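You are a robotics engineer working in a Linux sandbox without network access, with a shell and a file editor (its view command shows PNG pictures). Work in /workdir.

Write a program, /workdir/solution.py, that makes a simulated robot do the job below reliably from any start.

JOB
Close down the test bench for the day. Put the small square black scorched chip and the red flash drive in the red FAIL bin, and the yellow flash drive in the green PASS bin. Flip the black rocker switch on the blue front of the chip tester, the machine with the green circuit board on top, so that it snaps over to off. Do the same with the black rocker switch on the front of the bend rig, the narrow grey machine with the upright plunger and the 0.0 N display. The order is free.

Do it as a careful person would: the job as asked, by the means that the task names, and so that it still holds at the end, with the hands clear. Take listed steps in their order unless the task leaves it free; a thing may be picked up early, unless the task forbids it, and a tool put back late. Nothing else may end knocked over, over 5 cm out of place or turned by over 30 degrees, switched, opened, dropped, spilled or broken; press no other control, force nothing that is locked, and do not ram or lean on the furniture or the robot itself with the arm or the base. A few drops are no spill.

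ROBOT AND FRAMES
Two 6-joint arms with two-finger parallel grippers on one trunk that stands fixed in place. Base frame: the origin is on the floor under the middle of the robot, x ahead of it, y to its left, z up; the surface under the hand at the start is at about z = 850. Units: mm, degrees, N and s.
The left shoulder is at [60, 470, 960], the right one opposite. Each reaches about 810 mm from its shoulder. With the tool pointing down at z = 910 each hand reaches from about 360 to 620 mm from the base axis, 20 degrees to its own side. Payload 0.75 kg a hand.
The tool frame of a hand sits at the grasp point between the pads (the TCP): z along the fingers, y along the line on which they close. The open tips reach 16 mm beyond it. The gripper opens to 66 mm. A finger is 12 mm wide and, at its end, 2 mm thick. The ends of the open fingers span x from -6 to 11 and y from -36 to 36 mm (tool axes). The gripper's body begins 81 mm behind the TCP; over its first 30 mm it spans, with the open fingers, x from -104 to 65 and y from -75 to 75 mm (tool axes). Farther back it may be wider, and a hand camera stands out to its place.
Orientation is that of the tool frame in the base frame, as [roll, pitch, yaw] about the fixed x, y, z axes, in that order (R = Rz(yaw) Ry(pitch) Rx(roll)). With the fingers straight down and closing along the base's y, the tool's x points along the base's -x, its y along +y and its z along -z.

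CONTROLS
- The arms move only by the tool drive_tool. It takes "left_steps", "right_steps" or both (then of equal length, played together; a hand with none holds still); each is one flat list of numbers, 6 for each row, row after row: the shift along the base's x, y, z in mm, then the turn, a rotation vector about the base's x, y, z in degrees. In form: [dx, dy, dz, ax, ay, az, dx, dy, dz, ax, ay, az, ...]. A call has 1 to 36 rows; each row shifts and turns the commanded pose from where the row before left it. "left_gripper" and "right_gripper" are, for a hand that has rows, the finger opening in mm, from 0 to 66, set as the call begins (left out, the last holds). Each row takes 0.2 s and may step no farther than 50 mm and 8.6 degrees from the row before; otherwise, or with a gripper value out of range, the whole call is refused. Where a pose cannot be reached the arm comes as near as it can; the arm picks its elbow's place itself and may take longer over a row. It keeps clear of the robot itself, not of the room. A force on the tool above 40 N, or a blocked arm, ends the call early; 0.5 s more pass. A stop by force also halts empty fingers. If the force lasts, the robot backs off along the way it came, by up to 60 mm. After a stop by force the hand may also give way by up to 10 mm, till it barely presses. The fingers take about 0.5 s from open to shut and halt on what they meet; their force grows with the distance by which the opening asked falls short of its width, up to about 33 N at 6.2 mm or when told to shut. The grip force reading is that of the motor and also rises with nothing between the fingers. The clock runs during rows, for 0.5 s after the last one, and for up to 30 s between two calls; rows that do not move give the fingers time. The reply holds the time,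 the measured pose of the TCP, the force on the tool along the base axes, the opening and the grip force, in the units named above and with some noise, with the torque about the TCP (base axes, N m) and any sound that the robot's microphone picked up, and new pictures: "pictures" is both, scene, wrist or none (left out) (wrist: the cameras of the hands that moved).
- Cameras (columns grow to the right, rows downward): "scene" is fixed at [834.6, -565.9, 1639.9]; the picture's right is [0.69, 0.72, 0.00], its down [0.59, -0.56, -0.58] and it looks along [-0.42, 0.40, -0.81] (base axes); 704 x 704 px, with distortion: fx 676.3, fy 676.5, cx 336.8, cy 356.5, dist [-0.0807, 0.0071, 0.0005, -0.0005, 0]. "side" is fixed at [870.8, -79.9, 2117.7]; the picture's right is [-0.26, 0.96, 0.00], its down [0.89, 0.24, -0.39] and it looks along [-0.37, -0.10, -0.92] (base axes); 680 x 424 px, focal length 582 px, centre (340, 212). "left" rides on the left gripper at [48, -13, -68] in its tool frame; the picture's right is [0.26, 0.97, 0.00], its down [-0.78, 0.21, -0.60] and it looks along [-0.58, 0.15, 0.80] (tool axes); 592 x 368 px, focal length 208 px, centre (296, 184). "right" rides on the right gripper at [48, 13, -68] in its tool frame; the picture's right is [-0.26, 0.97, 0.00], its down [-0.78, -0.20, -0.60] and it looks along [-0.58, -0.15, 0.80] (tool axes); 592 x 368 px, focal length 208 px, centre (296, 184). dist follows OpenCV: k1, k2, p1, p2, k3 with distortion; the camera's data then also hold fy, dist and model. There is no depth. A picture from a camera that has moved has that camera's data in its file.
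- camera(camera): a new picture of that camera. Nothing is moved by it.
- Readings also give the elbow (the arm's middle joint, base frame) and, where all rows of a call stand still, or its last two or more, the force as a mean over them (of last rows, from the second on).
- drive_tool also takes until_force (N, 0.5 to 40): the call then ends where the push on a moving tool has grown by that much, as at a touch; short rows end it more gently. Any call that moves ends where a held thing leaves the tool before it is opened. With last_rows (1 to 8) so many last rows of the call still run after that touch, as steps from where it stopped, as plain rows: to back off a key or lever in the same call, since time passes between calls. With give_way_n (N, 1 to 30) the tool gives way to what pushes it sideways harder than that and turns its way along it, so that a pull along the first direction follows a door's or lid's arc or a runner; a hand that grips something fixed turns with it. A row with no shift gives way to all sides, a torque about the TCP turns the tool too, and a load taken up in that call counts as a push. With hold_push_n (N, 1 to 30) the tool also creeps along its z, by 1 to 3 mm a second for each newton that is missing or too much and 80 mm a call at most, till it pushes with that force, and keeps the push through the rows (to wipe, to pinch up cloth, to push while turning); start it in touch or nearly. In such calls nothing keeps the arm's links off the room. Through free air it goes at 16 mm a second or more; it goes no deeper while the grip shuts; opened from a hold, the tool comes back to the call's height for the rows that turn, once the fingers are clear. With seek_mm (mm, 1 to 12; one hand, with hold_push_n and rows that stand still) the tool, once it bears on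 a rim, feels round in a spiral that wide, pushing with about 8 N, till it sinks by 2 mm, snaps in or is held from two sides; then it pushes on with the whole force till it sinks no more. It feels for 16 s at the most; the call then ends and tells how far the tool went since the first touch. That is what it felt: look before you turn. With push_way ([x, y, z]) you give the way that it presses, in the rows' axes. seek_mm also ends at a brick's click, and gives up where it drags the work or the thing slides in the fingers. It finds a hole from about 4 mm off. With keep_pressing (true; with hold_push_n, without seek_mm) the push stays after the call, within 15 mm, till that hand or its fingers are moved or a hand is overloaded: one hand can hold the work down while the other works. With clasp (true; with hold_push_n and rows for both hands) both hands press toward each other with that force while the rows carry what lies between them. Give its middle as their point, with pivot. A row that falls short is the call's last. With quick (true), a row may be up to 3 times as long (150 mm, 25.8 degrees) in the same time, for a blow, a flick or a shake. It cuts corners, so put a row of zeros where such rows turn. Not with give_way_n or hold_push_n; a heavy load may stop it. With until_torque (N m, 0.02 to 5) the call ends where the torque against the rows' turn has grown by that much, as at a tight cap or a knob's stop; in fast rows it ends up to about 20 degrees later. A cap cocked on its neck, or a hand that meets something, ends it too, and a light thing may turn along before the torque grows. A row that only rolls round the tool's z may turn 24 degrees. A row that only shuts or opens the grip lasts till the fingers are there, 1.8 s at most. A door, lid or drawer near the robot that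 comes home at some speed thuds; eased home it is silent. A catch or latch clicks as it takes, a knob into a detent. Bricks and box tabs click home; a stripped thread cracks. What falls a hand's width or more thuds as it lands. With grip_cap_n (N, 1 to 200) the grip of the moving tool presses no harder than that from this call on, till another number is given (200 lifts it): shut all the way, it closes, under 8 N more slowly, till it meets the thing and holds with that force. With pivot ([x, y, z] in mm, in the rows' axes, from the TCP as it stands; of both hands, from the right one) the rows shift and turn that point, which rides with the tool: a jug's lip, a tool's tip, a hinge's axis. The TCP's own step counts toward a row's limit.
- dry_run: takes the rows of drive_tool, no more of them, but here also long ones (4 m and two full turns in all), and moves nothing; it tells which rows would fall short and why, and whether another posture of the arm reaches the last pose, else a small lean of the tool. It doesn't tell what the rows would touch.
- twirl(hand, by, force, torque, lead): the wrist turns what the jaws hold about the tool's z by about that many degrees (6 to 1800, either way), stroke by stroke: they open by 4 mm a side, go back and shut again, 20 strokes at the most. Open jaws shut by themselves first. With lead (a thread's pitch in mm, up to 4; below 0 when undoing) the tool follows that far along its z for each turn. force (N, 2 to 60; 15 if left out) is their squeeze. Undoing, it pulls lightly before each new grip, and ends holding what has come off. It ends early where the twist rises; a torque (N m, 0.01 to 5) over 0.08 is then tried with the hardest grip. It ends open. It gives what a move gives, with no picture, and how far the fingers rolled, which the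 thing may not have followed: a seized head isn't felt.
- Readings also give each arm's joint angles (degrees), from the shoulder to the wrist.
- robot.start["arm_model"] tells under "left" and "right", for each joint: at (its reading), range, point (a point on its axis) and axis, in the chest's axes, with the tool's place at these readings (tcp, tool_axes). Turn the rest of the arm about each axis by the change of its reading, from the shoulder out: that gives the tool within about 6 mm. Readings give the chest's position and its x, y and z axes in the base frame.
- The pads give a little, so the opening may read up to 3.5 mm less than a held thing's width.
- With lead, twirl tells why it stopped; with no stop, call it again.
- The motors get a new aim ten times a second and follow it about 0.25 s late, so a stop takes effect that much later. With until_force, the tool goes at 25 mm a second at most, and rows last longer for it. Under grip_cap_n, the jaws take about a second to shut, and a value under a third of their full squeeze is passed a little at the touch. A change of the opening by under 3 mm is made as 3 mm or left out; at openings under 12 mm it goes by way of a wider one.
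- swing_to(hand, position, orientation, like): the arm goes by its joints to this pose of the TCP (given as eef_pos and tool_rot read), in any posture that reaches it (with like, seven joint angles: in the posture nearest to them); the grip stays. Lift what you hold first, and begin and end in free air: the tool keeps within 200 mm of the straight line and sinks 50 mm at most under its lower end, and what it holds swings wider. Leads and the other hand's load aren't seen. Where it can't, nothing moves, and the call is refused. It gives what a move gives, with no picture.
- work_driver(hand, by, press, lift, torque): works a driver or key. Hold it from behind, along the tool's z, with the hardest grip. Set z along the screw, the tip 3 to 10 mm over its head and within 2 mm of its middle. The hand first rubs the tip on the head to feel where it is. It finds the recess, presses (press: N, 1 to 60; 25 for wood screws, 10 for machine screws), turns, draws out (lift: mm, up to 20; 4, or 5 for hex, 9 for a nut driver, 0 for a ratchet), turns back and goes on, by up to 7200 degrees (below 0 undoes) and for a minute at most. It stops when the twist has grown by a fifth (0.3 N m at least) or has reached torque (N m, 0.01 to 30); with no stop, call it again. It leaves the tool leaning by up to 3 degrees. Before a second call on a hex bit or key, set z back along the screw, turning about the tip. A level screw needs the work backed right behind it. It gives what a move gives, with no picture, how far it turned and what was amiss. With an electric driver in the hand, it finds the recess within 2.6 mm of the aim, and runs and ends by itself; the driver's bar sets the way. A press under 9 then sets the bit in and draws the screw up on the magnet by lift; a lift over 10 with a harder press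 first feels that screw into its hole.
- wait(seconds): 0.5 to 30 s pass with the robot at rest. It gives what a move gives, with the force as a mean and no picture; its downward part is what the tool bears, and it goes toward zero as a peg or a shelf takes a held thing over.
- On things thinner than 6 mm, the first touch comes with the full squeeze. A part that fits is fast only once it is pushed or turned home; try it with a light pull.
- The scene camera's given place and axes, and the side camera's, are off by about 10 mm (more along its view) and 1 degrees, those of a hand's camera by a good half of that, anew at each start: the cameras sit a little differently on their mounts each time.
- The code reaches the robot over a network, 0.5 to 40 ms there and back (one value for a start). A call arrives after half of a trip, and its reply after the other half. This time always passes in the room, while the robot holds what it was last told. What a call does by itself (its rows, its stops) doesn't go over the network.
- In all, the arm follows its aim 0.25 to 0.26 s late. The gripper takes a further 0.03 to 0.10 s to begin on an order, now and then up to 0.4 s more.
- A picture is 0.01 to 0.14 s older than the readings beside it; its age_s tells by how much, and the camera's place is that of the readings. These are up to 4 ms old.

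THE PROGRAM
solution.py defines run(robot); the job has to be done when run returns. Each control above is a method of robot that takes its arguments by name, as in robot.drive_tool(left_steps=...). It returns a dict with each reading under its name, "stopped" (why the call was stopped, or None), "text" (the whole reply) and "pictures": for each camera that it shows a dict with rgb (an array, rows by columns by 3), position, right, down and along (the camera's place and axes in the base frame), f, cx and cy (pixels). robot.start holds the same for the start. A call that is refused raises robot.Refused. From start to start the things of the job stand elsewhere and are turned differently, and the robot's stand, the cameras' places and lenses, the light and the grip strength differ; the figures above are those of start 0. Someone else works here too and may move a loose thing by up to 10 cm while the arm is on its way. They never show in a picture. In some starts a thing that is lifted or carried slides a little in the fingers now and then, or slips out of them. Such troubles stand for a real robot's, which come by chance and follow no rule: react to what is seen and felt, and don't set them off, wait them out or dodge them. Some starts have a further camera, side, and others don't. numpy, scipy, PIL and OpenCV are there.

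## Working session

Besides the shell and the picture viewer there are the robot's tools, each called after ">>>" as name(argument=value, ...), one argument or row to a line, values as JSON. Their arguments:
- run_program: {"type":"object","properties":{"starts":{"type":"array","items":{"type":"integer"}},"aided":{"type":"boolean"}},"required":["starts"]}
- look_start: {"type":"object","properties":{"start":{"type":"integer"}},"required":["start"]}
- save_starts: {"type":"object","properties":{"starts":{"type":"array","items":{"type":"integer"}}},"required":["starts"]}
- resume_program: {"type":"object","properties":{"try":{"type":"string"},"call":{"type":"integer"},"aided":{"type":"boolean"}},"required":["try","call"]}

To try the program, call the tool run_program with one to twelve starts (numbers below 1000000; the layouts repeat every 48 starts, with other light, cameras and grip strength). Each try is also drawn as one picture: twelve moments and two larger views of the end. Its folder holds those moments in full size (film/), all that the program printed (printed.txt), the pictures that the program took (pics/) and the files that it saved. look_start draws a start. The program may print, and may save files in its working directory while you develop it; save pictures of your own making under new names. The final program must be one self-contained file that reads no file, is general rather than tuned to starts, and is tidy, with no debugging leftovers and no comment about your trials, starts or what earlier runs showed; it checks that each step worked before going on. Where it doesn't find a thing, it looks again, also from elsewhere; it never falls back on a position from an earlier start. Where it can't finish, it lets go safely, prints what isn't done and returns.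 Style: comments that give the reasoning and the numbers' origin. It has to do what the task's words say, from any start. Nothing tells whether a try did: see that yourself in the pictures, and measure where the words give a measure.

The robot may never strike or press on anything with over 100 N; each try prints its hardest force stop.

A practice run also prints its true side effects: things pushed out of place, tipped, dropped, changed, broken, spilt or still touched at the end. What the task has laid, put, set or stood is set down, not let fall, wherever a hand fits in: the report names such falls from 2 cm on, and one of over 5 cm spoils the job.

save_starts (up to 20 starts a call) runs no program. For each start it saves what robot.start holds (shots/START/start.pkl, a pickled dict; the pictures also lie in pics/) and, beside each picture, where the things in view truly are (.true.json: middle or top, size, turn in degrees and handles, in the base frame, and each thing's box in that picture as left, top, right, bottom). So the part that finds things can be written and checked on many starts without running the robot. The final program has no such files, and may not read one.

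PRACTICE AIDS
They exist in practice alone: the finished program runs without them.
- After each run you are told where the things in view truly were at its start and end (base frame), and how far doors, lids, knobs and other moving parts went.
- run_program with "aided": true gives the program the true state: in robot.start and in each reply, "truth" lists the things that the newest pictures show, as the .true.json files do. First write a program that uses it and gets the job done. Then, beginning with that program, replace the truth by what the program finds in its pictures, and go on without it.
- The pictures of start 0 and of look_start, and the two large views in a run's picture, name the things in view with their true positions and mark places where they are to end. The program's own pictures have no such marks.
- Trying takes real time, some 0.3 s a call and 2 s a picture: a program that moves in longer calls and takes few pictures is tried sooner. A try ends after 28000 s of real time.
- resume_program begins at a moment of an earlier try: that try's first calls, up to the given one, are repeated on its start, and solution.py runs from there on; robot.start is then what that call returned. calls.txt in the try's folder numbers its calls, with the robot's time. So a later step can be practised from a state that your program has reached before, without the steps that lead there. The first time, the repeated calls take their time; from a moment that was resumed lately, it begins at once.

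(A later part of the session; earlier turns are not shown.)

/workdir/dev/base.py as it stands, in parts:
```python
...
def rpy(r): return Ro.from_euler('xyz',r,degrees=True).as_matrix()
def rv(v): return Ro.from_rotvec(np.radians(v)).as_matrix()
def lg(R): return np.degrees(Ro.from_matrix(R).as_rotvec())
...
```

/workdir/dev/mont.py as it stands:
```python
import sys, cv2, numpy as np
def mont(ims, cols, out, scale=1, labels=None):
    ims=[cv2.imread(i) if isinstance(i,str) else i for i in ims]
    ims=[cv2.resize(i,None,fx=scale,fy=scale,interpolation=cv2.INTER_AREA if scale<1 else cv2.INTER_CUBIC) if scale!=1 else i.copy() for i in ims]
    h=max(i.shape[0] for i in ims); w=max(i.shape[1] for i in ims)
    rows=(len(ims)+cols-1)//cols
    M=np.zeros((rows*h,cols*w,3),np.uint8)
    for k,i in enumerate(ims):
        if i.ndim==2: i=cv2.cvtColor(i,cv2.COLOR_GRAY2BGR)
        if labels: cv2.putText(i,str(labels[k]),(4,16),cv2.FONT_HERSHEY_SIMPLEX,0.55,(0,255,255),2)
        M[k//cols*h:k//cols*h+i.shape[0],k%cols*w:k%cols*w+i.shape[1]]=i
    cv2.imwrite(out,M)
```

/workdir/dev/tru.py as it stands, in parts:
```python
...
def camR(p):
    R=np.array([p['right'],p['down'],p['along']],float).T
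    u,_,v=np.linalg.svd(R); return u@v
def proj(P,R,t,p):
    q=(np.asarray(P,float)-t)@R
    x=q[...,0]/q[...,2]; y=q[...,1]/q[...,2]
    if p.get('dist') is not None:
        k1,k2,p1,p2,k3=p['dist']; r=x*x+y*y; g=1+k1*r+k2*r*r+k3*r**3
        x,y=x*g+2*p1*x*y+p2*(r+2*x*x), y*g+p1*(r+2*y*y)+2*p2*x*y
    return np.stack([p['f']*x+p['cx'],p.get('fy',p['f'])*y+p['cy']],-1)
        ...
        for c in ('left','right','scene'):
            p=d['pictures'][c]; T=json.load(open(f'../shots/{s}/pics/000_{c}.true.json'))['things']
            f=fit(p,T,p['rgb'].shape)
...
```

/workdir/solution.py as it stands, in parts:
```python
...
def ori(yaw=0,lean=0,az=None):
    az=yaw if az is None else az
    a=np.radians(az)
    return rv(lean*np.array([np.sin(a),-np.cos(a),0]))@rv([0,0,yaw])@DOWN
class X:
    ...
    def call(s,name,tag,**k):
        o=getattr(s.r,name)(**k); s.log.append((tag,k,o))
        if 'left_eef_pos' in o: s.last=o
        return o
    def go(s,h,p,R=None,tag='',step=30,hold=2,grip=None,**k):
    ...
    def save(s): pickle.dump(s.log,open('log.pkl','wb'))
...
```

View /workdir/v/z.png

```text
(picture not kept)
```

```bash
cd /workdir
cd dev; python3 - <<'E'
import pickle
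from mont import *
L=pickle.load(open('../runs/003_start0/log.pkl','rb'))
ims=[o['pictures']['right']['rgb'][...,::-1] for t,k,o in L]
def g(i): return (255*(i/255.)**0.55).astype(np.uint8)
def grid(i,s):
    i=cv2.resize(g(i),None,fx=s,fy=s,interpolation=cv2.INTER_CUBIC)
    for x in range(0,592,50): cv2.putText(i,str(x),(x*s,12),0,0.45,(0,0,255),1); cv2.line(i,(x*s,0),(x*s,8),(0,0,255))
    for y in range(0,368,50): cv2.putText(i,str(y),(10,y*s+4),0,0.45,(0,0,255),1); cv2.line(i,(0,y*s),(8,y*s),(0,0,255))
    return i
mont([grid(ims[1],3),grid(ims[3],3)],1,'../v/z.png')
E
```

```text
(no output)
```

View /workdir/v/z.png

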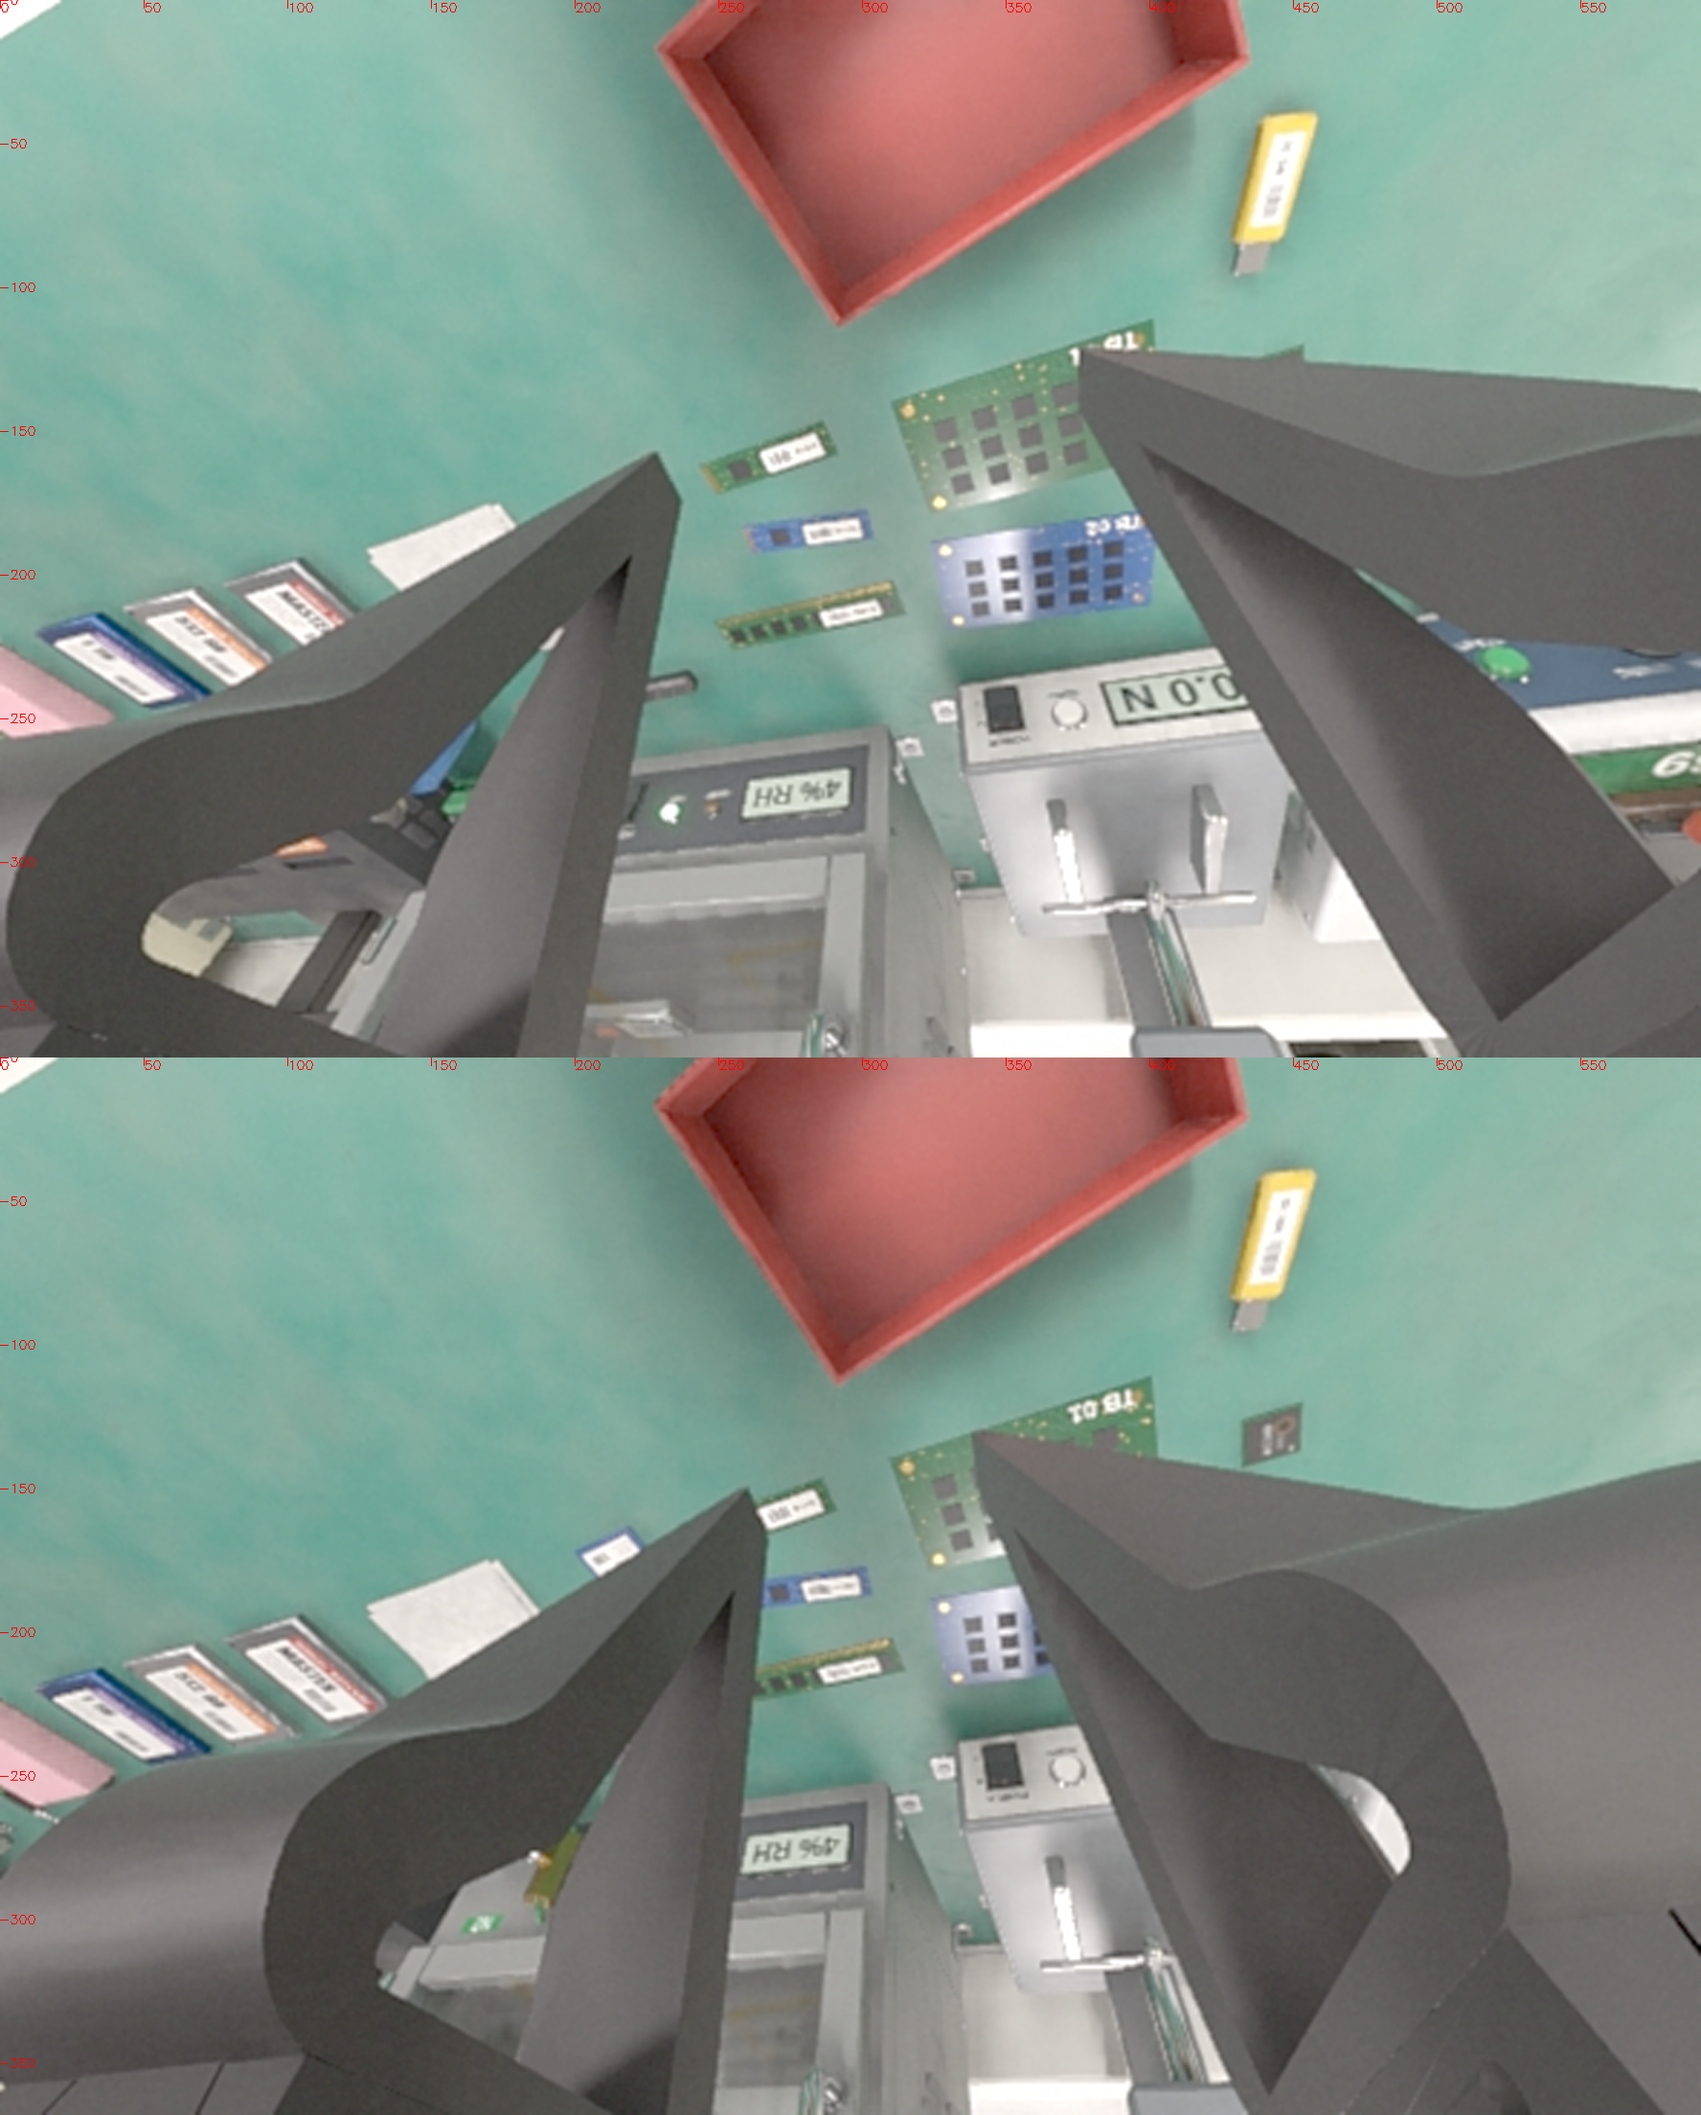

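```bash
cd /workdir/dev; cat > kin0.py <<'E'
SH={'left':np.array([60.,470,960]),'right':np.array([60.,-470,960])}
UP=np.array([59.55,0,300.]); FORE=300.; HAND=199.7
def Rz(a): return rv([0,0,a])
def Ry(a): return rv([0,a,0])
def fk(h,q):
    R=Rz(q[0])@Ry(q[1]); p=SH[h]+R@UP; R=R@Ry(q[2]); p=p+R[:,2]*FORE
    R=R@Rz(q[3])@Ry(q[4])@Rz(q[5]); return p+R[:,2]*HAND,R
def readq(h,o):
    a=np.array(o[h+'_joint angles'])[[0,1,3,4,5,6]]
    return a*([1,1,1,1,1,1] if h=='right' else [-1,1,1,-1,1,-1])
def ik(h,p,R):
    w=np.array(p)-HAND*R[:,2]-SH[h]; d=np.linalg.norm(w); u=np.linalg.norm(UP)
    if d>u+FORE: return None,d
    off=np.degrees(np.arctan2(UP[0],UP[2])); q1=np.degrees(np.arctan2(w[1],w[0]))
    bend=180-np.degrees(np.arccos((u*u+FORE**2-d*d)/(2*u*FORE)))
    a=np.degrees(np.arccos((u*u+d*d-FORE**2)/(2*u*d)))
    q2=np.degrees(np.arctan2(np.hypot(w[0],w[1]),w[2]))-a-off; q3=bend+off
    M=(Rz(q1)@Ry(q2+q3)).T@R
    e=Ro.from_matrix(M).as_euler('ZYZ',degrees=True)
    return np.array([q1,q2,q3,*e]),d
E
cat base.py kin0.py > lib0.py
python3 - <<'E'
from lib0 import *
import json
L=pickle.load(open('../runs/003_start0/log.pkl','rb'))
for i in (0,12,20,23):
  for h in ('left','right'):
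    o=L[i][2]; q=readq(h,o); p,R=fk(h,q); print(h,p-o[h+'_eef_pos'],lg(R@rpy(o[h+'_tool_rot']).T),ik(h,o[h+'_eef_pos'],rpy(o[h+'_tool_rot']))[0]-q)
for s in range(40):
    T=json.load(open(f'../shots/{s}/pics/000_scene.true.json'))['things']
    out=[]
    for t in T:
        n=t['name']
        if n in('chip tester power switch','bend rig power switch'):
            c=np.array(t['centre'])+[-3,0,9]; yaw=np.degrees(np.arctan2(t['axis'][0],-t['axis'][1]))
            h=min(SH,key=lambda h:np.linalg.norm(c-SH[h])); v=c-SH[h]
            out.append('%s %s %3.0f az%3.0f'%(n[:4],h[0],np.linalg.norm(v),np.degrees(np.arctan2(v[1],v[0]))-yaw))
        elif any(k in n for k in ('flash drive','bin','scorched')):
            c=np.array(t['centre']); out.append('%s %3.0f/%3.0f'%(n.split()[-1][:2] if 'bin' not in n else n[0].upper(),*[np.linalg.norm((c-SH[h])[:2]) for h in('left','right')]))
    print(s,' | '.join(sorted(out)))
E
```

```text
left [0.2 0.1 0.4] [-0.1  0.   0. ] [-0.   0.   0.1  0.1 -0.  -0. ]
right [-0.2 -0.3  0. ] [-0.1  0.1  0.1] [-0.  -0.   0.   0.1 -0.1  0.1]Traceback (most recent call last):
  File "<stdin>", line 6, in <module>
TypeError: unsupported operand type(s) for -: 'NoneType' and 'float'
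```

```bash
cd /workdir/dev; python3 - <<'E'
from lib0 import *
import json
L=pickle.load(open('../runs/003_start0/log.pkl','rb'))
for i in (12,20,23):
    h='right';o=L[i][2]; q=readq(h,o); p,R=fk(h,q); print(h,p-o[h+'_eef_pos'],lg(R@rpy(o[h+'_tool_rot']).T),ik(h,o[h+'_eef_pos'],rpy(o[h+'_tool_rot']))[0]-q)
for s in range(40):
    T=json.load(open(f'../shots/{s}/pics/000_scene.true.json'))['things']
    out=[]
    for t in T:
        n=t['name']
        if n in('chip tester power switch','bend rig power switch'):
            c=np.array(t['centre'])+[-3,0,9]; yaw=np.degrees(np.arctan2(t['axis'][0],-t['axis'][1]))
            h=min(SH,key=lambda h:np.linalg.norm(c-SH[h])); v=c-SH[h]
            out.append('%s %s %3.0f az%3.0f'%(n[:4],h[0],np.linalg.norm(v),np.degrees(np.arctan2(v[1],v[0]))-yaw))
        elif any(k in n for k in ('flash drive','bin','scorched')):
            c=np.array(t['centre']); out.append('%s %3.0f/%3.0f'%(n.split()[-1][:2] if 'bin' not in n else n[0].upper(),*[np.linalg.norm((c-SH[h])[:2]) for h in('left','right')]))
    print(s,'|'.join(sorted(out)))
E
```

```text
right [ 0.1 -0.4 -0.5] [-0.  0.  0.] [ 0.  -0.  -0.   0.   0.   0.1]
right [-0.1 -0.2  0.2] [-0. -0. -0.] [ 0.   0.1 -0.1  0.2  0.  -0.1]
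right [-0.5  0.2  0.2] [-0.   0.1  0.1] [-0.   0.1 -0.  -0.  -0.1  0.1]
0 F 907/352|P 530/547|bend r 701 az  3|ch 861/556|chip r 750 az 21|dr 782/292|dr 829/472
1 F 1033/349|P 682/566|bend r 680 az  4|ch 966/594|chip r 732 az 22|dr 896/371|dr 912/474
2 F 482/617|P 396/1159|bend l 731 az-26|ch 539/973|chip l 663 az -7|dr 325/801|dr 454/868
3 F 745/343|P 334/725|bend r 722 az 30|ch 624/714|chip l 723 az-29|dr 430/615|dr 564/642
4 F 606/462|P 375/881|bend r 747 az 32|ch 623/721|chip l 742 az-25|dr 443/675|dr 561/657
5 F 571/564|P 470/878|bend r 753 az 27|ch 648/714|chip l 737 az-30|dr 517/714|dr 635/784
6 F 875/360|P 539/618|bend r 743 az  8|ch 837/603|chip r 808 az 25|dr 705/431|dr 820/558
7 F 1028/382|P 542/637|bend r 719 az -0|ch 883/566|chip r 753 az 18|dr 781/372|dr 897/389
8 F 945/302|P 656/657|bend r 672 az  9|ch 871/577|chip r 744 az 27|dr 681/446|dr 819/512
9 F 472/677|P 368/1076|bend l 754 az-24|ch 501/894|chip l 692 az -6|dr 411/858|dr 456/967
10 F 510/682|P 398/1000|bend l 756 az-24|ch 553/946|chip l 694 az -6|dr 366/776|dr 531/1019
11 F 991/397|P 679/587|bend r 688 az -1|ch 926/573|chip r 723 az 18|dr 778/463|dr 853/429
12 F 1021/383|P 583/531|bend r 727 az -5|ch 918/541|chip r 743 az 13|dr 836/382|dr 895/483
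13 F 553/597|P 315/1114|bend l 734 az-26|ch 545/960|chip l 665 az -8|dr 372/782|dr 493/988
14 F 477/669|P 249/1100|bend l 708 az-25|ch 461/976|chip l 645 az -5|dr 319/817|dr 416/870
15 F 1006/345|P 757/599|bend r 709 az  1|ch 903/602|chip r 748 az 19|dr 797/454|dr 860/510
16 F 866/335|P 608/580|bend r 683 az 13|ch 878/599|chip r 769 az 30|dr 733/401|dr 841/632
17 F 949/286|P 538/528|bend r 668 az  6|ch 866/582|chip r 727 az 24|dr 640/415|dr 766/547
18 F 1064/288|P 637/441|bend r 649 az  3|ch 935/520|chip r 698 az 22|dr 847/226|dr 861/437
19 F 930/298|P 641/611|bend r 722 az  1|ch 900/576|chip r 760 az 19|dr 766/388|dr 799/564
20 F 510/704|P 420/1231|bend l 739 az-23|ch 488/981|chip l 683 az -4|dr 362/906|dr 421/970
21 F 1027/284|P 641/671|bend r 650 az  8|ch 891/555|chip r 720 az 27|dr 776/328|dr 840/522
22 F 663/529|P 567/811|bend r 750 az 31|ch 677/733|chip l 755 az-26|dr 394/735|dr 460/626
23 F 1147/442|P 710/489|bend r 734 az -1|ch 1033/605|chip r 766 az 17|dr 908/313|dr 930/464
24 F 901/367|P 567/694|bend r 678 az 18|ch 809/645|chip r 781 az 34|dr 638/464|dr 712/632
25 F 478/631|P 316/1117|bend l 717 az-27|ch 508/957|chip l 648 az -8|dr 259/879|dr 363/758
26 F 511/733|P 379/1045|bend l 717 az-26|ch 541/1002|chip l 648 az -7|dr 347/817|dr 424/876
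27 F 1020/284|P 695/570|bend r 644 az  1|ch 908/460|chip r 688 az 21|dr 830/467|dr 902/529
28 F 1040/328|P 694/698|bend r 659 az 10|ch 874/551|chip r 738 az 29|dr 706/460|dr 812/505
29 F 403/786|P 413/1120|bend l 711 az-26|ch 472/957|chip l 642 az -7|dr 187/958|dr 368/971
30 F 745/359|P 613/727|bend r 693 az 17|ch 804/600|chip r 793 az 34|dr 612/537|dr 731/620
31 F 639/403|P 368/858|bend r 756 az 33|ch 630/739|chip l 752 az-23|dr 450/619|dr 564/779
32 F 828/408|P 458/621|bend r 655 az 12|ch 858/572|chip r 739 az 30|dr 577/507|dr 754/537
33 F 1005/294|P 491/664|bend r 701 az 11|ch 871/565|chip r 782 az 28|dr 750/333|dr 827/610
34 F 974/370|P 515/567|bend r 665 az  8|ch 859/555|chip r 736 az 27|dr 648/420|dr 716/438
35 F 516/672|P 267/966|bend l 750 az-27|ch 544/963|chip l 673 az-10|dr 386/849|dr 473/823
36 F 480/652|P 392/1067|bend l 725 az-28|ch 525/944|chip l 650 az -9|dr 439/941|dr 456/845
37 F 984/305|P 534/563|bend r 702 az  3|ch 885/568|chip r 750 az 21|dr 732/479|dr 824/350
38 F 755/346|P 304/818|bend r 721 az 27|ch 623/664|chip l 751 az-31|dr 442/633|dr 491/731
39 F 507/662|P 371/1195|bend l 740 az-23|ch 522/1024|chip l 684 az -4|dr 405/1053|dr 465/928
```

```bash
cd /workdir; cat > dev/e2.py <<'E'
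def run(robot):
    x=X(robot); T={t['name']:t for t in robot.start['truth']}
    c=np.array(T['scorched chip']['centre']); rng=np.random.default_rng(1)
    hands=[h for h in SH if np.linalg.norm((c-SH[h])[:2])<760]
    home={'left':[330,500,1100],'right':[330,-500,1100]}
    import builtins; pr=builtins.print
    try:
        builtins.print=lambda *a,**k:None
        for h in SH: x.go(h,home[h],ori(0),'home')
        x.call('camera','scene',camera='scene'); x.call('camera','side',camera='side')
        for h in hands:
            for g in (66,45,25,8): x.go(h,home[h],ori(0),f'g{g}',grip=g,pictures='wrist',hold=3)
            n=0
            while n<20:
                p=np.array([c[0]+rng.uniform(-220,10),c[1]+rng.uniform(-200,80),rng.uniform(975,1120)])
                az=np.degrees(np.arctan2(*(p-SH[h])[1::-1]))
                R=ori(rng.uniform(-70,70),rng.uniform(-10,35),az+rng.uniform(-40,40))
                q,d=ik(h,p,R)
                if q is None or d>595 or not 25<q[4]<120 or abs(q[5])>120: continue
                x.go(h,p,R,'m',grip=66,pictures='wrist',step=40); n+=1
            x.go(h,home[h],ori(0),'home')
    finally: x.save(); builtins.print=pr
E
cat dev/lib0.py dev/e2.py > solution.py
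```

```text
(no output)
```

>>> run_program(
  starts=[1,3,13],
  aided=true,
)

```text
start 1: the program ran to its end; ended at 70 s after 29 calls; force stops 0; side effects: none; picture: runs/004_start1/film.png
truly, at the start (base frame, mm): chip tester power switch middle [762.0, -261.0, 888.0], turned to 7.0 degrees (shut -7.0, open 7.0); bend rig power switch middle [739.0, -493.0, 883.0], turned to 7.0 degrees (shut -7.0, open 7.0); flash drive middle [511.0, -323.0, 855.0], turned 108.0 degrees; fail bin middle [407.0, -503.0, 875.0], turned 75.0 degrees; flash drive middle [412.0, -354.0, 855.0], turned 143.0 degrees; pass bin middle [467.0, -77.0, 875.0], turned -123.0 degrees; scorched chip middle [632.0, -308.0, 852.0], turned -142.0 degrees; test board middle [578.0, -441.0, 852.0], turned -93.0 degrees; flash module middle [544.0, -583.0, 851.0], turned -91.0 degrees; test bench drives drawer middle [400.0, -202.0, 667.0], slid to 0.0 (shut 0.0, open 380.0); flash module middle [599.0, -584.0, 851.0], turned -102.0 degrees; memory card middle [539.0, -683.0, 852.0], turned -86.0 degrees
truly, at the end (base frame, mm): chip tester power switch middle [762.0, -261.0, 888.0], turned to 7.0 degrees (shut -7.0, open 7.0); bend rig power switch middle [739.0, -493.0, 883.0], turned to 7.0 degrees (shut -7.0, open 7.0); flash drive middle [511.0, -323.0, 855.0], turned 108.0 degrees; fail bin middle [407.0, -503.0, 875.0], turned 75.0 degrees; flash drive middle [412.0, -354.0, 855.0], turned 143.0 degrees; pass bin middle [467.0, -77.0, 875.0], turned -123.0 degrees; scorched chip middle [632.0, -308.0, 852.0], turned -142.0 degrees; flash module middle [544.0, -583.0, 851.0], turned -91.0 degrees; test board middle [578.0, -441.0, 852.0],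 turned -93.0 degrees; memory card middle [539.0, -683.0, 852.0], turned -86.0 degrees; flash module middle [599.0, -584.0, 851.0], turned -102.0 degrees; memory module middle [666.0, -615.0, 852.0], turned -94.0 degrees; test board middle [682.0, -456.0, 852.0], turned -100.0 degrees; cleanroom wiper middle [541.0, -799.0, 853.0], its own corners [[490.0, -743.0, 851.0], [487.0, -748.0, 851.0], [492.0, -751.0, 852.0], [499.0, -747.0, 854.0]], 30% lying open
truly, parts that move: chip tester power switch turns from -7 (shut) to 7 (open) degrees: 7 at the start, 7 to 7 on the way, 7 at the end; bend rig power switch turns from -7 (shut) to 7 (open) degrees: 7 at the start, 7 to 7 on the way, 7 at the end; test bench drives drawer slides from 0 (shut) to 380 (open) mm: 0 at the start, 0 to 0 on the way, 0 at the end; chip tester start button slides from 0 (shut) to 2 (open) mm: -0 at the start, -0 to -0 on the way, -0 at the end; chip tester test dial turns from -30 (shut) to 30 (open) degrees: -30 at the start, -30 to -30 on the way, -30 at the end; bend rig zero button slides from 0 (shut) to 2 (open) mm: -0 at the start, -0 to -0 on the way, -0 at the end; chip tester socket lid turns from 0 (shut) to 105 (open) degrees: -0 at the start, -0 to -0 on the way, -0 at the end; bend rig ram slides from 0 (shut) to 20 (open) mm: -0 at the start, -0 to -0 on the way, -0 at the end

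start 3: the program ran to its end; ended at 130 s after 54 calls; force stops 0; side effects: none; picture: runs/004_start3/film.png
truly, at the start (base frame, mm): chip tester power switch middle [691.0, 117.0, 888.0], turned to 7.0 degrees (shut -7.0, open 7.0); bend rig power switch middle [689.0, -116.0, 883.0], turned to 7.0 degrees (shut -7.0, open 7.0); flash drive middle [436.0, 50.0, 855.0], turned -139.0 degrees; fail bin middle [308.0, -233.0, 875.0], turned 79.0 degrees; flash drive middle [284.0, 103.0, 855.0], turned 110.0 degrees; pass bin middle [281.0, 220.0, 875.0], turned 98.0 degrees; scorched chip middle [534.0, 64.0, 852.0], turned 98.0 degrees; flash module middle [481.0, -224.0, 851.0], turned -85.0 degrees; test board middle [502.0, -79.0, 852.0], turned -87.0 degrees; flash module middle [536.0, -219.0, 851.0], turned -96.0 degrees; memory card middle [486.0, -324.0, 852.0], turned -80.0 degrees; test board middle [607.0, -85.0, 852.0], turned -94.0 degrees; memory module middle [606.0, -245.0, 852.0], turned -88.0 degrees; test bench drives drawer middle [325.0, 142.0, 667.0], slid to 0.0 (shut 0.0, open 380.0); bend rig zero button middle [691.0, -75.0, 894.0], slid to -0.0 (shut 0.0, open 2.0); cleanroom wiper middle [521.0, -440.0, 853.0], its own corners [[464.0, -389.0, 851.0], [463.0, -394.0, 851.0], [467.0, -396.0, 852.0], [474.0, -392.0, 854.0]], 30% lying open
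truly, at the end (base frame, mm): chip tester power switch middle [691.0, 117.0, 888.0], turned to 7.0 degrees (shut -7.0, open 7.0); bend rig power switch middle [689.0, -116.0, 883.0], turned to 7.0 degrees (shut -7.0, open 7.0); flash drive middle [436.0, 50.0, 855.0], turned -139.0 degrees; fail bin middle [308.0, -233.0, 875.0], turned 79.0 degrees; flash drive middle [284.0, 103.0, 855.0], turned 110.0 degrees; pass bin middle [281.0, 220.0, 875.0], turned 98.0 degrees; scorched chip middle [534.0, 64.0, 852.0], turned 98.0 degrees; cleanroom wiper middle [521.0, -440.0, 853.0], its own corners [[464.0, -389.0, 851.0], [463.0, -394.0, 851.0], [467.0, -396.0, 852.0], [474.0, -392.0, 854.0]], 30% lying open; solid-state drive middle [514.0, -599.0, 855.0], turned 2.0 degrees; memory card middle [486.0, -324.0, 852.0], turned -80.0 degrees; solid-state drive middle [513.0, -704.0, 855.0], turned -1.0 degrees; log book middle [622.0, 491.0, 874.0], turned -89.0 degrees; solvent dispenser middle [624.0, -585.0, 894.0], turned -90.0 degrees; log book middle [621.0, 491.0, 858.0], turned -88.0 degrees; antistatic brush middle [645.0, -429.0, 857.0], turned -87.0 degrees; flash module middle [481.0, -224.0, 851.0], turned -85.0 degrees
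truly, parts that move: chip tester power switch turns from -7 (shut) to 7 (open) degrees: 7 at the start, 7 to 7 on the way, 7 at the end; bend rig power switch turns from -7 (shut) to 7 (open) degrees: 7 at the start, 7 to 7 on the way, 7 at the end; test bench drives drawer slides from 0 (shut) to 380 (open) mm: 0 at the start, 0 to 0 on the way, 0 at the end; bend rig zero button slides from 0 (shut) to 2 (open) mm: -0 at the start, -0 to -0 on the way, -0 at the end; chip tester start button slides from 0 (shut) to 2 (open) mm: -0 at the start, -0 to -0 on the way, -0 at the end; chip tester test dial turns from -30 (shut) to 30 (open) degrees: -30 at the start, -30 to -30 on the way, -30 at the end; bend rig ram slides from 0 (shut) to 20 (open) mm: -0 at the start, -0 to -0 on the way, -0 at the end

start 13: the program ran to its end; ended at 66 s after 29 calls; force stops 0; side effects: none; picture: runs/004_start13/film.png
truly, at the start (base frame, mm): chip tester power switch middle [722.0, 406.0, 888.0], turned to 7.0 degrees (shut -7.0, open 7.0); bend rig power switch middle [731.0, 173.0, 883.0], turned to 7.0 degrees (shut -7.0, open 7.0); flash drive middle [361.0, 252.0, 855.0], turned -162.0 degrees; fail bin middle [391.0, 27.0, 875.0], turned 74.0 degrees; flash drive middle [546.0, 390.0, 855.0], turned 144.0 degrees; pass bin middle [344.0, 607.0, 875.0], turned -82.0 degrees; scorched chip middle [587.0, 333.0, 852.0], turned -134.0 degrees; solid-state drive middle [619.0, -422.0, 855.0], turned 1.0 degrees; solid-state drive middle [623.0, -527.0, 855.0], turned 2.0 degrees; antistatic foam pad middle [593.0, -648.0, 863.0]; drive copier mode dial middle [678.0, -506.0, 891.0], turned to -60.0 degrees (shut -60.0, open 60.0); solid-state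 drive middle [614.0, -317.0, 855.0], turned 4.0 degrees; drive copier start button middle [689.0, -570.0, 896.0], slid to -0.0 (shut 0.0, open 2.0); drive copier stop button middle [691.0, -612.0, 896.0], slid to -0.0 (shut 0.0, open 2.0); test board middle [578.0, 202.0, 852.0], turned -85.0 degrees; drive copier power switch middle [692.0, -685.0, 885.0], turned to 7.0 degrees (shut -7.0, open 7.0)
truly, at the end (base frame, mm): chip tester power switch middle [722.0, 406.0, 888.0], turned to 7.0 degrees (shut -7.0, open 7.0); bend rig power switch middle [731.0, 173.0, 883.0], turned to 7.0 degrees (shut -7.0, open 7.0); flash drive middle [361.0, 252.0, 855.0], turned -162.0 degrees; fail bin middle [391.0, 27.0, 875.0], turned 74.0 degrees; flash drive middle [546.0, 390.0, 855.0], turned 144.0 degrees; pass bin middle [344.0, 607.0, 875.0], turned -82.0 degrees; scorched chip middle [587.0, 333.0, 852.0], turned -134.0 degrees; solid-state drive middle [623.0, -527.0, 855.0], turned 2.0 degrees; antistatic foam pad middle [593.0, -648.0, 863.0]; solid-state drive middle [619.0, -422.0, 855.0], turned 1.0 degrees; drive copier mode dial middle [678.0, -506.0, 891.0], turned to -60.0 degrees (shut -60.0, open 60.0); solid-state drive middle [614.0, -317.0, 855.0], turned 4.0 degrees; drive copier start button middle [689.0, -570.0, 896.0], slid to -0.0 (shut 0.0, open 2.0); drive copier stop button middle [691.0, -612.0, 896.0], slid to -0.0 (shut 0.0, open 2.0); chip tester test dial middle [711.0, 515.0, 894.0], turned to -30.0 degrees (shut -30.0, open 30.0); chip tester start button middle [722.0, 449.0, 899.0], slid to -0.0 (shut 0.0, open 2.0)
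truly, parts that move: chip tester power switch turns from -7 (shut) to 7 (open) degrees: 7 at the start, 7 to 7 on the way, 7 at the end; bend rig power switch turns from -7 (shut) to 7 (open) degrees: 7 at the start, 7 to 7 on the way, 7 at the end; drive copier mode dial turns from -60 (shut) to 60 (open) degrees: -60 at the start, -60 to -60 on the way, -60 at the end; drive copier start button slides from 0 (shut) to 2 (open) mm: -0 at the start, -0 to -0 on the way, -0 at the end; drive copier stop button slides from 0 (shut) to 2 (open) mm: -0 at the start, -0 to -0 on the way, -0 at the end; drive copier power switch turns from -7 (shut) to 7 (open) degrees: 7 at the start, 7 to 7 on the way, 7 at the end; chip tester test dial turns from -30 (shut) to 30 (open) degrees: -30 at the start, -30 to -30 on the way, -30 at the end; chip tester start button slides from 0 (shut) to 2 (open) mm: -0 at the start, -0 to -0 on the way, -0 at the end
```

```bash
cd /workdir/dev; cat > sfm.py <<'E'
from lib0 import *
from tru import camR,proj
import sys,itertools
from scipy.optimize import least_squares
from scipy.sparse import lil_matrix
def fmask(h,w=66):
    m=np.full((368,592),255,np.uint8); d=(66-w)*1.1
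    P=[np.array([[215+d,135],[255+d,165],[230+2*d,368],[0,368],[0,225-d],[80,210-d]]),np.array([[355-d,100],[592,105-d],[592,368],[470-2*d,368],[355-d,150]])]
    for p in P:
        if h=='left': p=p*[-1,1]+[592,0]
        cv2.fillPoly(m,[p.astype(np.int32)],0)
    return m
def ortho(p,R,t,x0,y0,n,m,z=852,s=1.0,mask=None):
    X,Y=np.meshgrid(x0+s*np.arange(n),y0+s*np.arange(m),indexing='ij'); P=np.dstack([X,Y,X*0+z])
    uv=proj(P,R,t,p).astype(np.float32)-0.5; dep=(P-t)@R[:,2]
    im=cv2.remap(p['rgb'],uv[...,0],uv[...,1],cv2.INTER_CUBIC)
    if mask is None: mask=np.full(p['rgb'].shape[:2],255,np.uint8)
    ok=cv2.remap(mask,uv[...,0],uv[...,1],cv2.INTER_NEAREST); ok[dep<20]=0
    return im,ok
def solve(run,h):
    L=pickle.load(open(run+'/log.pkl','rb')); T={t['name']:t for t in L[0][2]['truth']}
    sw=np.array(T['chip tester power switch']['centre'])
    V=[o for t,k,o in L if t=='m' and h in o['pictures']]
    if not V: return
    x0,y0=sw[0]-480,sw[1]-650; O=[]
    for o in V:
        p=o['pictures'][h]; R=camR(p); t=np.array(p['position'])
        im,ok=ortho(p,R,t,x0,y0,480,850,mask=fmask(h))
        X,Y=np.meshgrid(x0+np.arange(480),y0+np.arange(850),indexing='ij'); 
        res=((X-t[0])**2+(Y-t[1])**2+(t[2]-852)**2)/(t[2]-852)/208
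        ok[res>3.2]=0
        g=cv2.GaussianBlur(im.astype(np.float32),(0,0),1.0); O.append((g,ok,R,t,p,res))
    # landmarks: best-resolution corners
    lm=[]
    for i in np.argsort([-o[1].sum() for o in O]):
        g,ok,R,t,p,res=O[i]; e=cv2.erode(ok,np.ones((35,35),np.uint8))
        c=cv2.goodFeaturesToTrack(g.mean(2),25,0.03,16,mask=e,blockSize=9)
        if c is not None: lm+=[(i,int(b),int(a)) for a,b in c[:,0] if 17<b<480-17 and 17<a<850-17 and g[b-8:b+8,a-8:a+8].mean(2).std()>10]
    M={}
    for n,(i,a,b) in enumerate(lm):
        tp=O[i][0][a-16:a+17,b-16:b+17]
        for j,(g,ok,*_) in enumerate(O):
            if j==i or ok[a,b]==0: continue
            a0,b0=max(a-50,0),max(b-50,0); w=g[a0:a+51,b0:b+51]
            r=cv2.matchTemplate(w,tp,cv2.TM_CCOEFF_NORMED); _,v,_,(u2,u1)=cv2.minMaxLoc(r)
            if v<0.8 or not(0<u1<r.shape[0]-1 and 0<u2<r.shape[1]-1): continue
            f=lambda l,c,rr:0.5*(l-rr)/(l-2*c+rr)
            A,B=a0+u1+16+f(*r[u1-1:u1+2,u2]),b0+u2+16+f(*r[u1,u2-1:u2+2])
            if ok[int(A)-14:int(A)+14,int(B)-14:int(B)+14].min(): M.setdefault((i,j),[]).append((n,A,B))
    obs=[]
    for (i,j),m in M.items():
        if len(m)<5: continue
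        m=np.array(m); src=np.array([lm[int(n)][1:] for n in m[:,0]],float)
        H,inl=cv2.estimateAffine2D(src,m[:,1:].copy(),ransacReprojThreshold=2.5)
        if H is None or inl.sum()<5: continue
        obs+=[(int(n),j,A,B) for n,A,B in m[inl[:,0]>0]]
    ids=sorted({o[0] for o in obs}); obs+=[(n,*lm[n]) for n in ids]; ix={n:k for k,n in enumerate(ids)}
    N=np.array([ix[o[0]] for o in obs]); J=np.array([o[1] for o in obs])
    UV=np.array([proj([x0+o[2],y0+o[3],852],O[o[1]][2],O[o[1]][3],O[o[1]][4]) for o in obs])
    P0=np.array([[x0+lm[n][1],y0+lm[n][2],852.] for n in ids]); nv=len(O)
    R0=np.array([o[2] for o in O]); t0=np.array([o[3] for o in O])
    def res(x):
        c=x[:6*nv].reshape(nv,6); P=P0+x[6*nv:].reshape(-1,3); R=Ro.from_rotvec(np.radians(c[:,3:])).as_matrix()@R0
        q=np.einsum('ni,nij->nj',P[N]-(t0+c[:,:3])[J],R[J]); e=q[:,:2]/q[:,2:]*208.4+[296,184]-UV
        return np.r_[e.ravel()/0.4,(P[:,2]-852.5)/1.5,(c/[12,12,12,6,6,6]).ravel()]
    S=lil_matrix((2*len(N)+len(ids)+6*nv,6*nv+3*len(ids)),dtype=int)
    for k in range(len(N)): S[2*k:2*k+2,6*J[k]:6*J[k]+6]=1; S[2*k:2*k+2,6*nv+3*N[k]:6*nv+3*N[k]+3]=1
    for k in range(len(ids)): S[2*len(N)+k,6*nv+3*k+2]=1
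    for k in range(6*nv): S[2*len(N)+len(ids)+k,k]=1
    r=least_squares(res,np.zeros(S.shape[1]),jac_sparsity=S,loss='soft_l1',x_scale='jac',max_nfev=60)
    r=least_squares(res,r.x,jac_sparsity=S,loss='cauchy',x_scale='jac',max_nfev=60)
    c=r.x[:6*nv].reshape(nv,6); cnt=np.bincount(J,minlength=nv)
    print(run,h,len(ids),len(N),'med px %.2f'%np.median(abs(r.fun[:2*len(N)])*0.4))
    out=[]
    for k in range(nv):
        out.append(dict(q=readq(h,V[k]),R=rv(c[k,3:])@R0[k],t=t0[k]+c[k,:3],R0=R0[k],t0=t0[k],n=cnt[k],o=V[k],d=c[k]))
    pickle.dump(out,open(f'{run}/sfm_{h}.pkl','wb')); return out
if __name__=='__main__':
    for run in sys.argv[1:]:
        for h in SH:
            out=solve(run,h)
            if out and run.endswith('t1'):
                for v in out: print(v['n'],v['q'],v['d'])
E
time python3 sfm.py ../runs/004_start1 ../runs/004_start3 ../runs/004_start13
```

```text
/workdir/dev/sfm.py:35: RuntimeWarning: overflow encountered in scalar negative
  for i in np.argsort([-o[1].sum() for o in O]):
Traceback (most recent call last):
  File "/workdir/dev/sfm.py", line 81, in <module>
    out=solve(run,h)
  File "/workdir/dev/sfm.py", line 38, in solve
    if c is not None: lm+=[(i,int(b),int(a)) for a,b in c[:,0] if 17<b<480-17 and 17<a<850-17 and g[b-8:b+8,a-8:a+8].mean(2).std()>10]
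                                                                                                  ~^^^^^^^^^^^^^^^^^
TypeError: slice indices must be integers or None or have an __index__ method

real	0m2.520s
user	0m1.626s
sys	0m0.711s
```

```bash
cd /workdir/dev; sed -i 's/for a,b in c\[:,0\] if/for a,b in c[:,0].astype(int) if/; s/-o\[1\].sum() for o in O/-int(o[1].sum()) for o in O/' sfm.py; time python3 sfm.py ../runs/004_start1 ../runs/004_start3 ../runs/004_start13
```

```text
../runs/004_start1 right 377 2451 med px 0.06
63 [ 25.7  31.9  56.9   0.3  87.9 -36.8] [-5.5  1.  -1.7 -2.9 -0.2  0.4]
154 [ 7.8 23.7 64.8  1.1 70.4 73.4] [ 1.2  4.7 -5.5 -2.2 -0.   0.5]
129 [22.7 24.5 64.5  0.6 95.4 29.8] [-0.2  1.7 -6.9 -3.1 -0.7  0.3]
129 [ 1.3  3.6 83.7  7.9 85.6 31.9] [ 4.2  1.7 -8.3 -2.4  0.5  0.5]
216 [ -5.4  12.   76.   11.3  78.9 -45. ] [-0.1  7.1 -5.4 -2.1  1.2  0.6]
84 [ 12.   -5.5 103.3  10.4  67.9  70.8] [  2.1  -2.7 -10.   -2.5  -0.3   1.1]
233 [ 2.1 19.  59.1  5.2 90.4  1.4] [ 0.8  6.4 -5.8 -2.1  0.6  0. ]
63 [ 26.4  16.3  67.9  -0.3  98.  -13.4] [-2.5 -0.  -5.3 -3.  -0.5  0.2]
114 [ -1.9 -10.   99.7  -0.8  62.6 -52.5] [ 1.8  2.  -9.  -1.6  0.8  0.9]
93 [ -0.4  -5.8  99.9 -10.9  61.1 -28.3] [ 3.8  3.8 -7.  -1.8  0.4  0.7]
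200 [ 19.2  16.2  62.8   0.4 104.8 -45.3] [-3.4  1.  -4.9 -3.  -0.1 -0.1]
176 [ 4.2 33.3 44.  11.7 87.4 71.8] [-0.5  5.3 -7.  -2.3  0.1  0.1]
63 [ 25.1  33.3  43.7 -11.2  82.   60.6] [-3.6  3.5 -6.7 -2.2 -1.1 -0.1]
145 [ 1.6 31.3 50.6 -0.7 97.  70.8] [ 2.7  4.7 -5.5 -2.6 -0.2 -0.1]
33 [ 21.3  -3.  103.   -2.4  62.   -9. ] [-1.3 -1.6 -8.4 -2.3 -0.7  1. ]
133 [ 0.6 16.5 77.3 -1.5 66.7 11.7] [ 2.3  7.1 -4.8 -2.   0.3  0.7]
109 [23.  29.6 45.1 -2.4 96.  41.5] [-1.6  3.1 -6.7 -2.5 -0.5 -0.4]
73 [ 3.4  2.3 97.9  0.2 77.2 29.5] [ 5.5  1.3 -7.2 -2.6  0.1  0.9]
121 [11.3 34.5 54.3  0.1 92.  13.7] [ 0.9  5.9 -3.6 -2.8  0.1  0.3]
120 [ 24.1  22.2  71.7  -6.9  76.4 -12. ] [-2.7  2.  -4.5 -2.6 -0.5  0.5]
../runs/004_start3 left 189 899 med px 0.08
../runs/004_start3 right 350 2213 med px 0.06
../runs/004_start13 left 291 1459 med px 0.05
real	0m51.525s
user	0m50.908s
sys	0m1.049s
```

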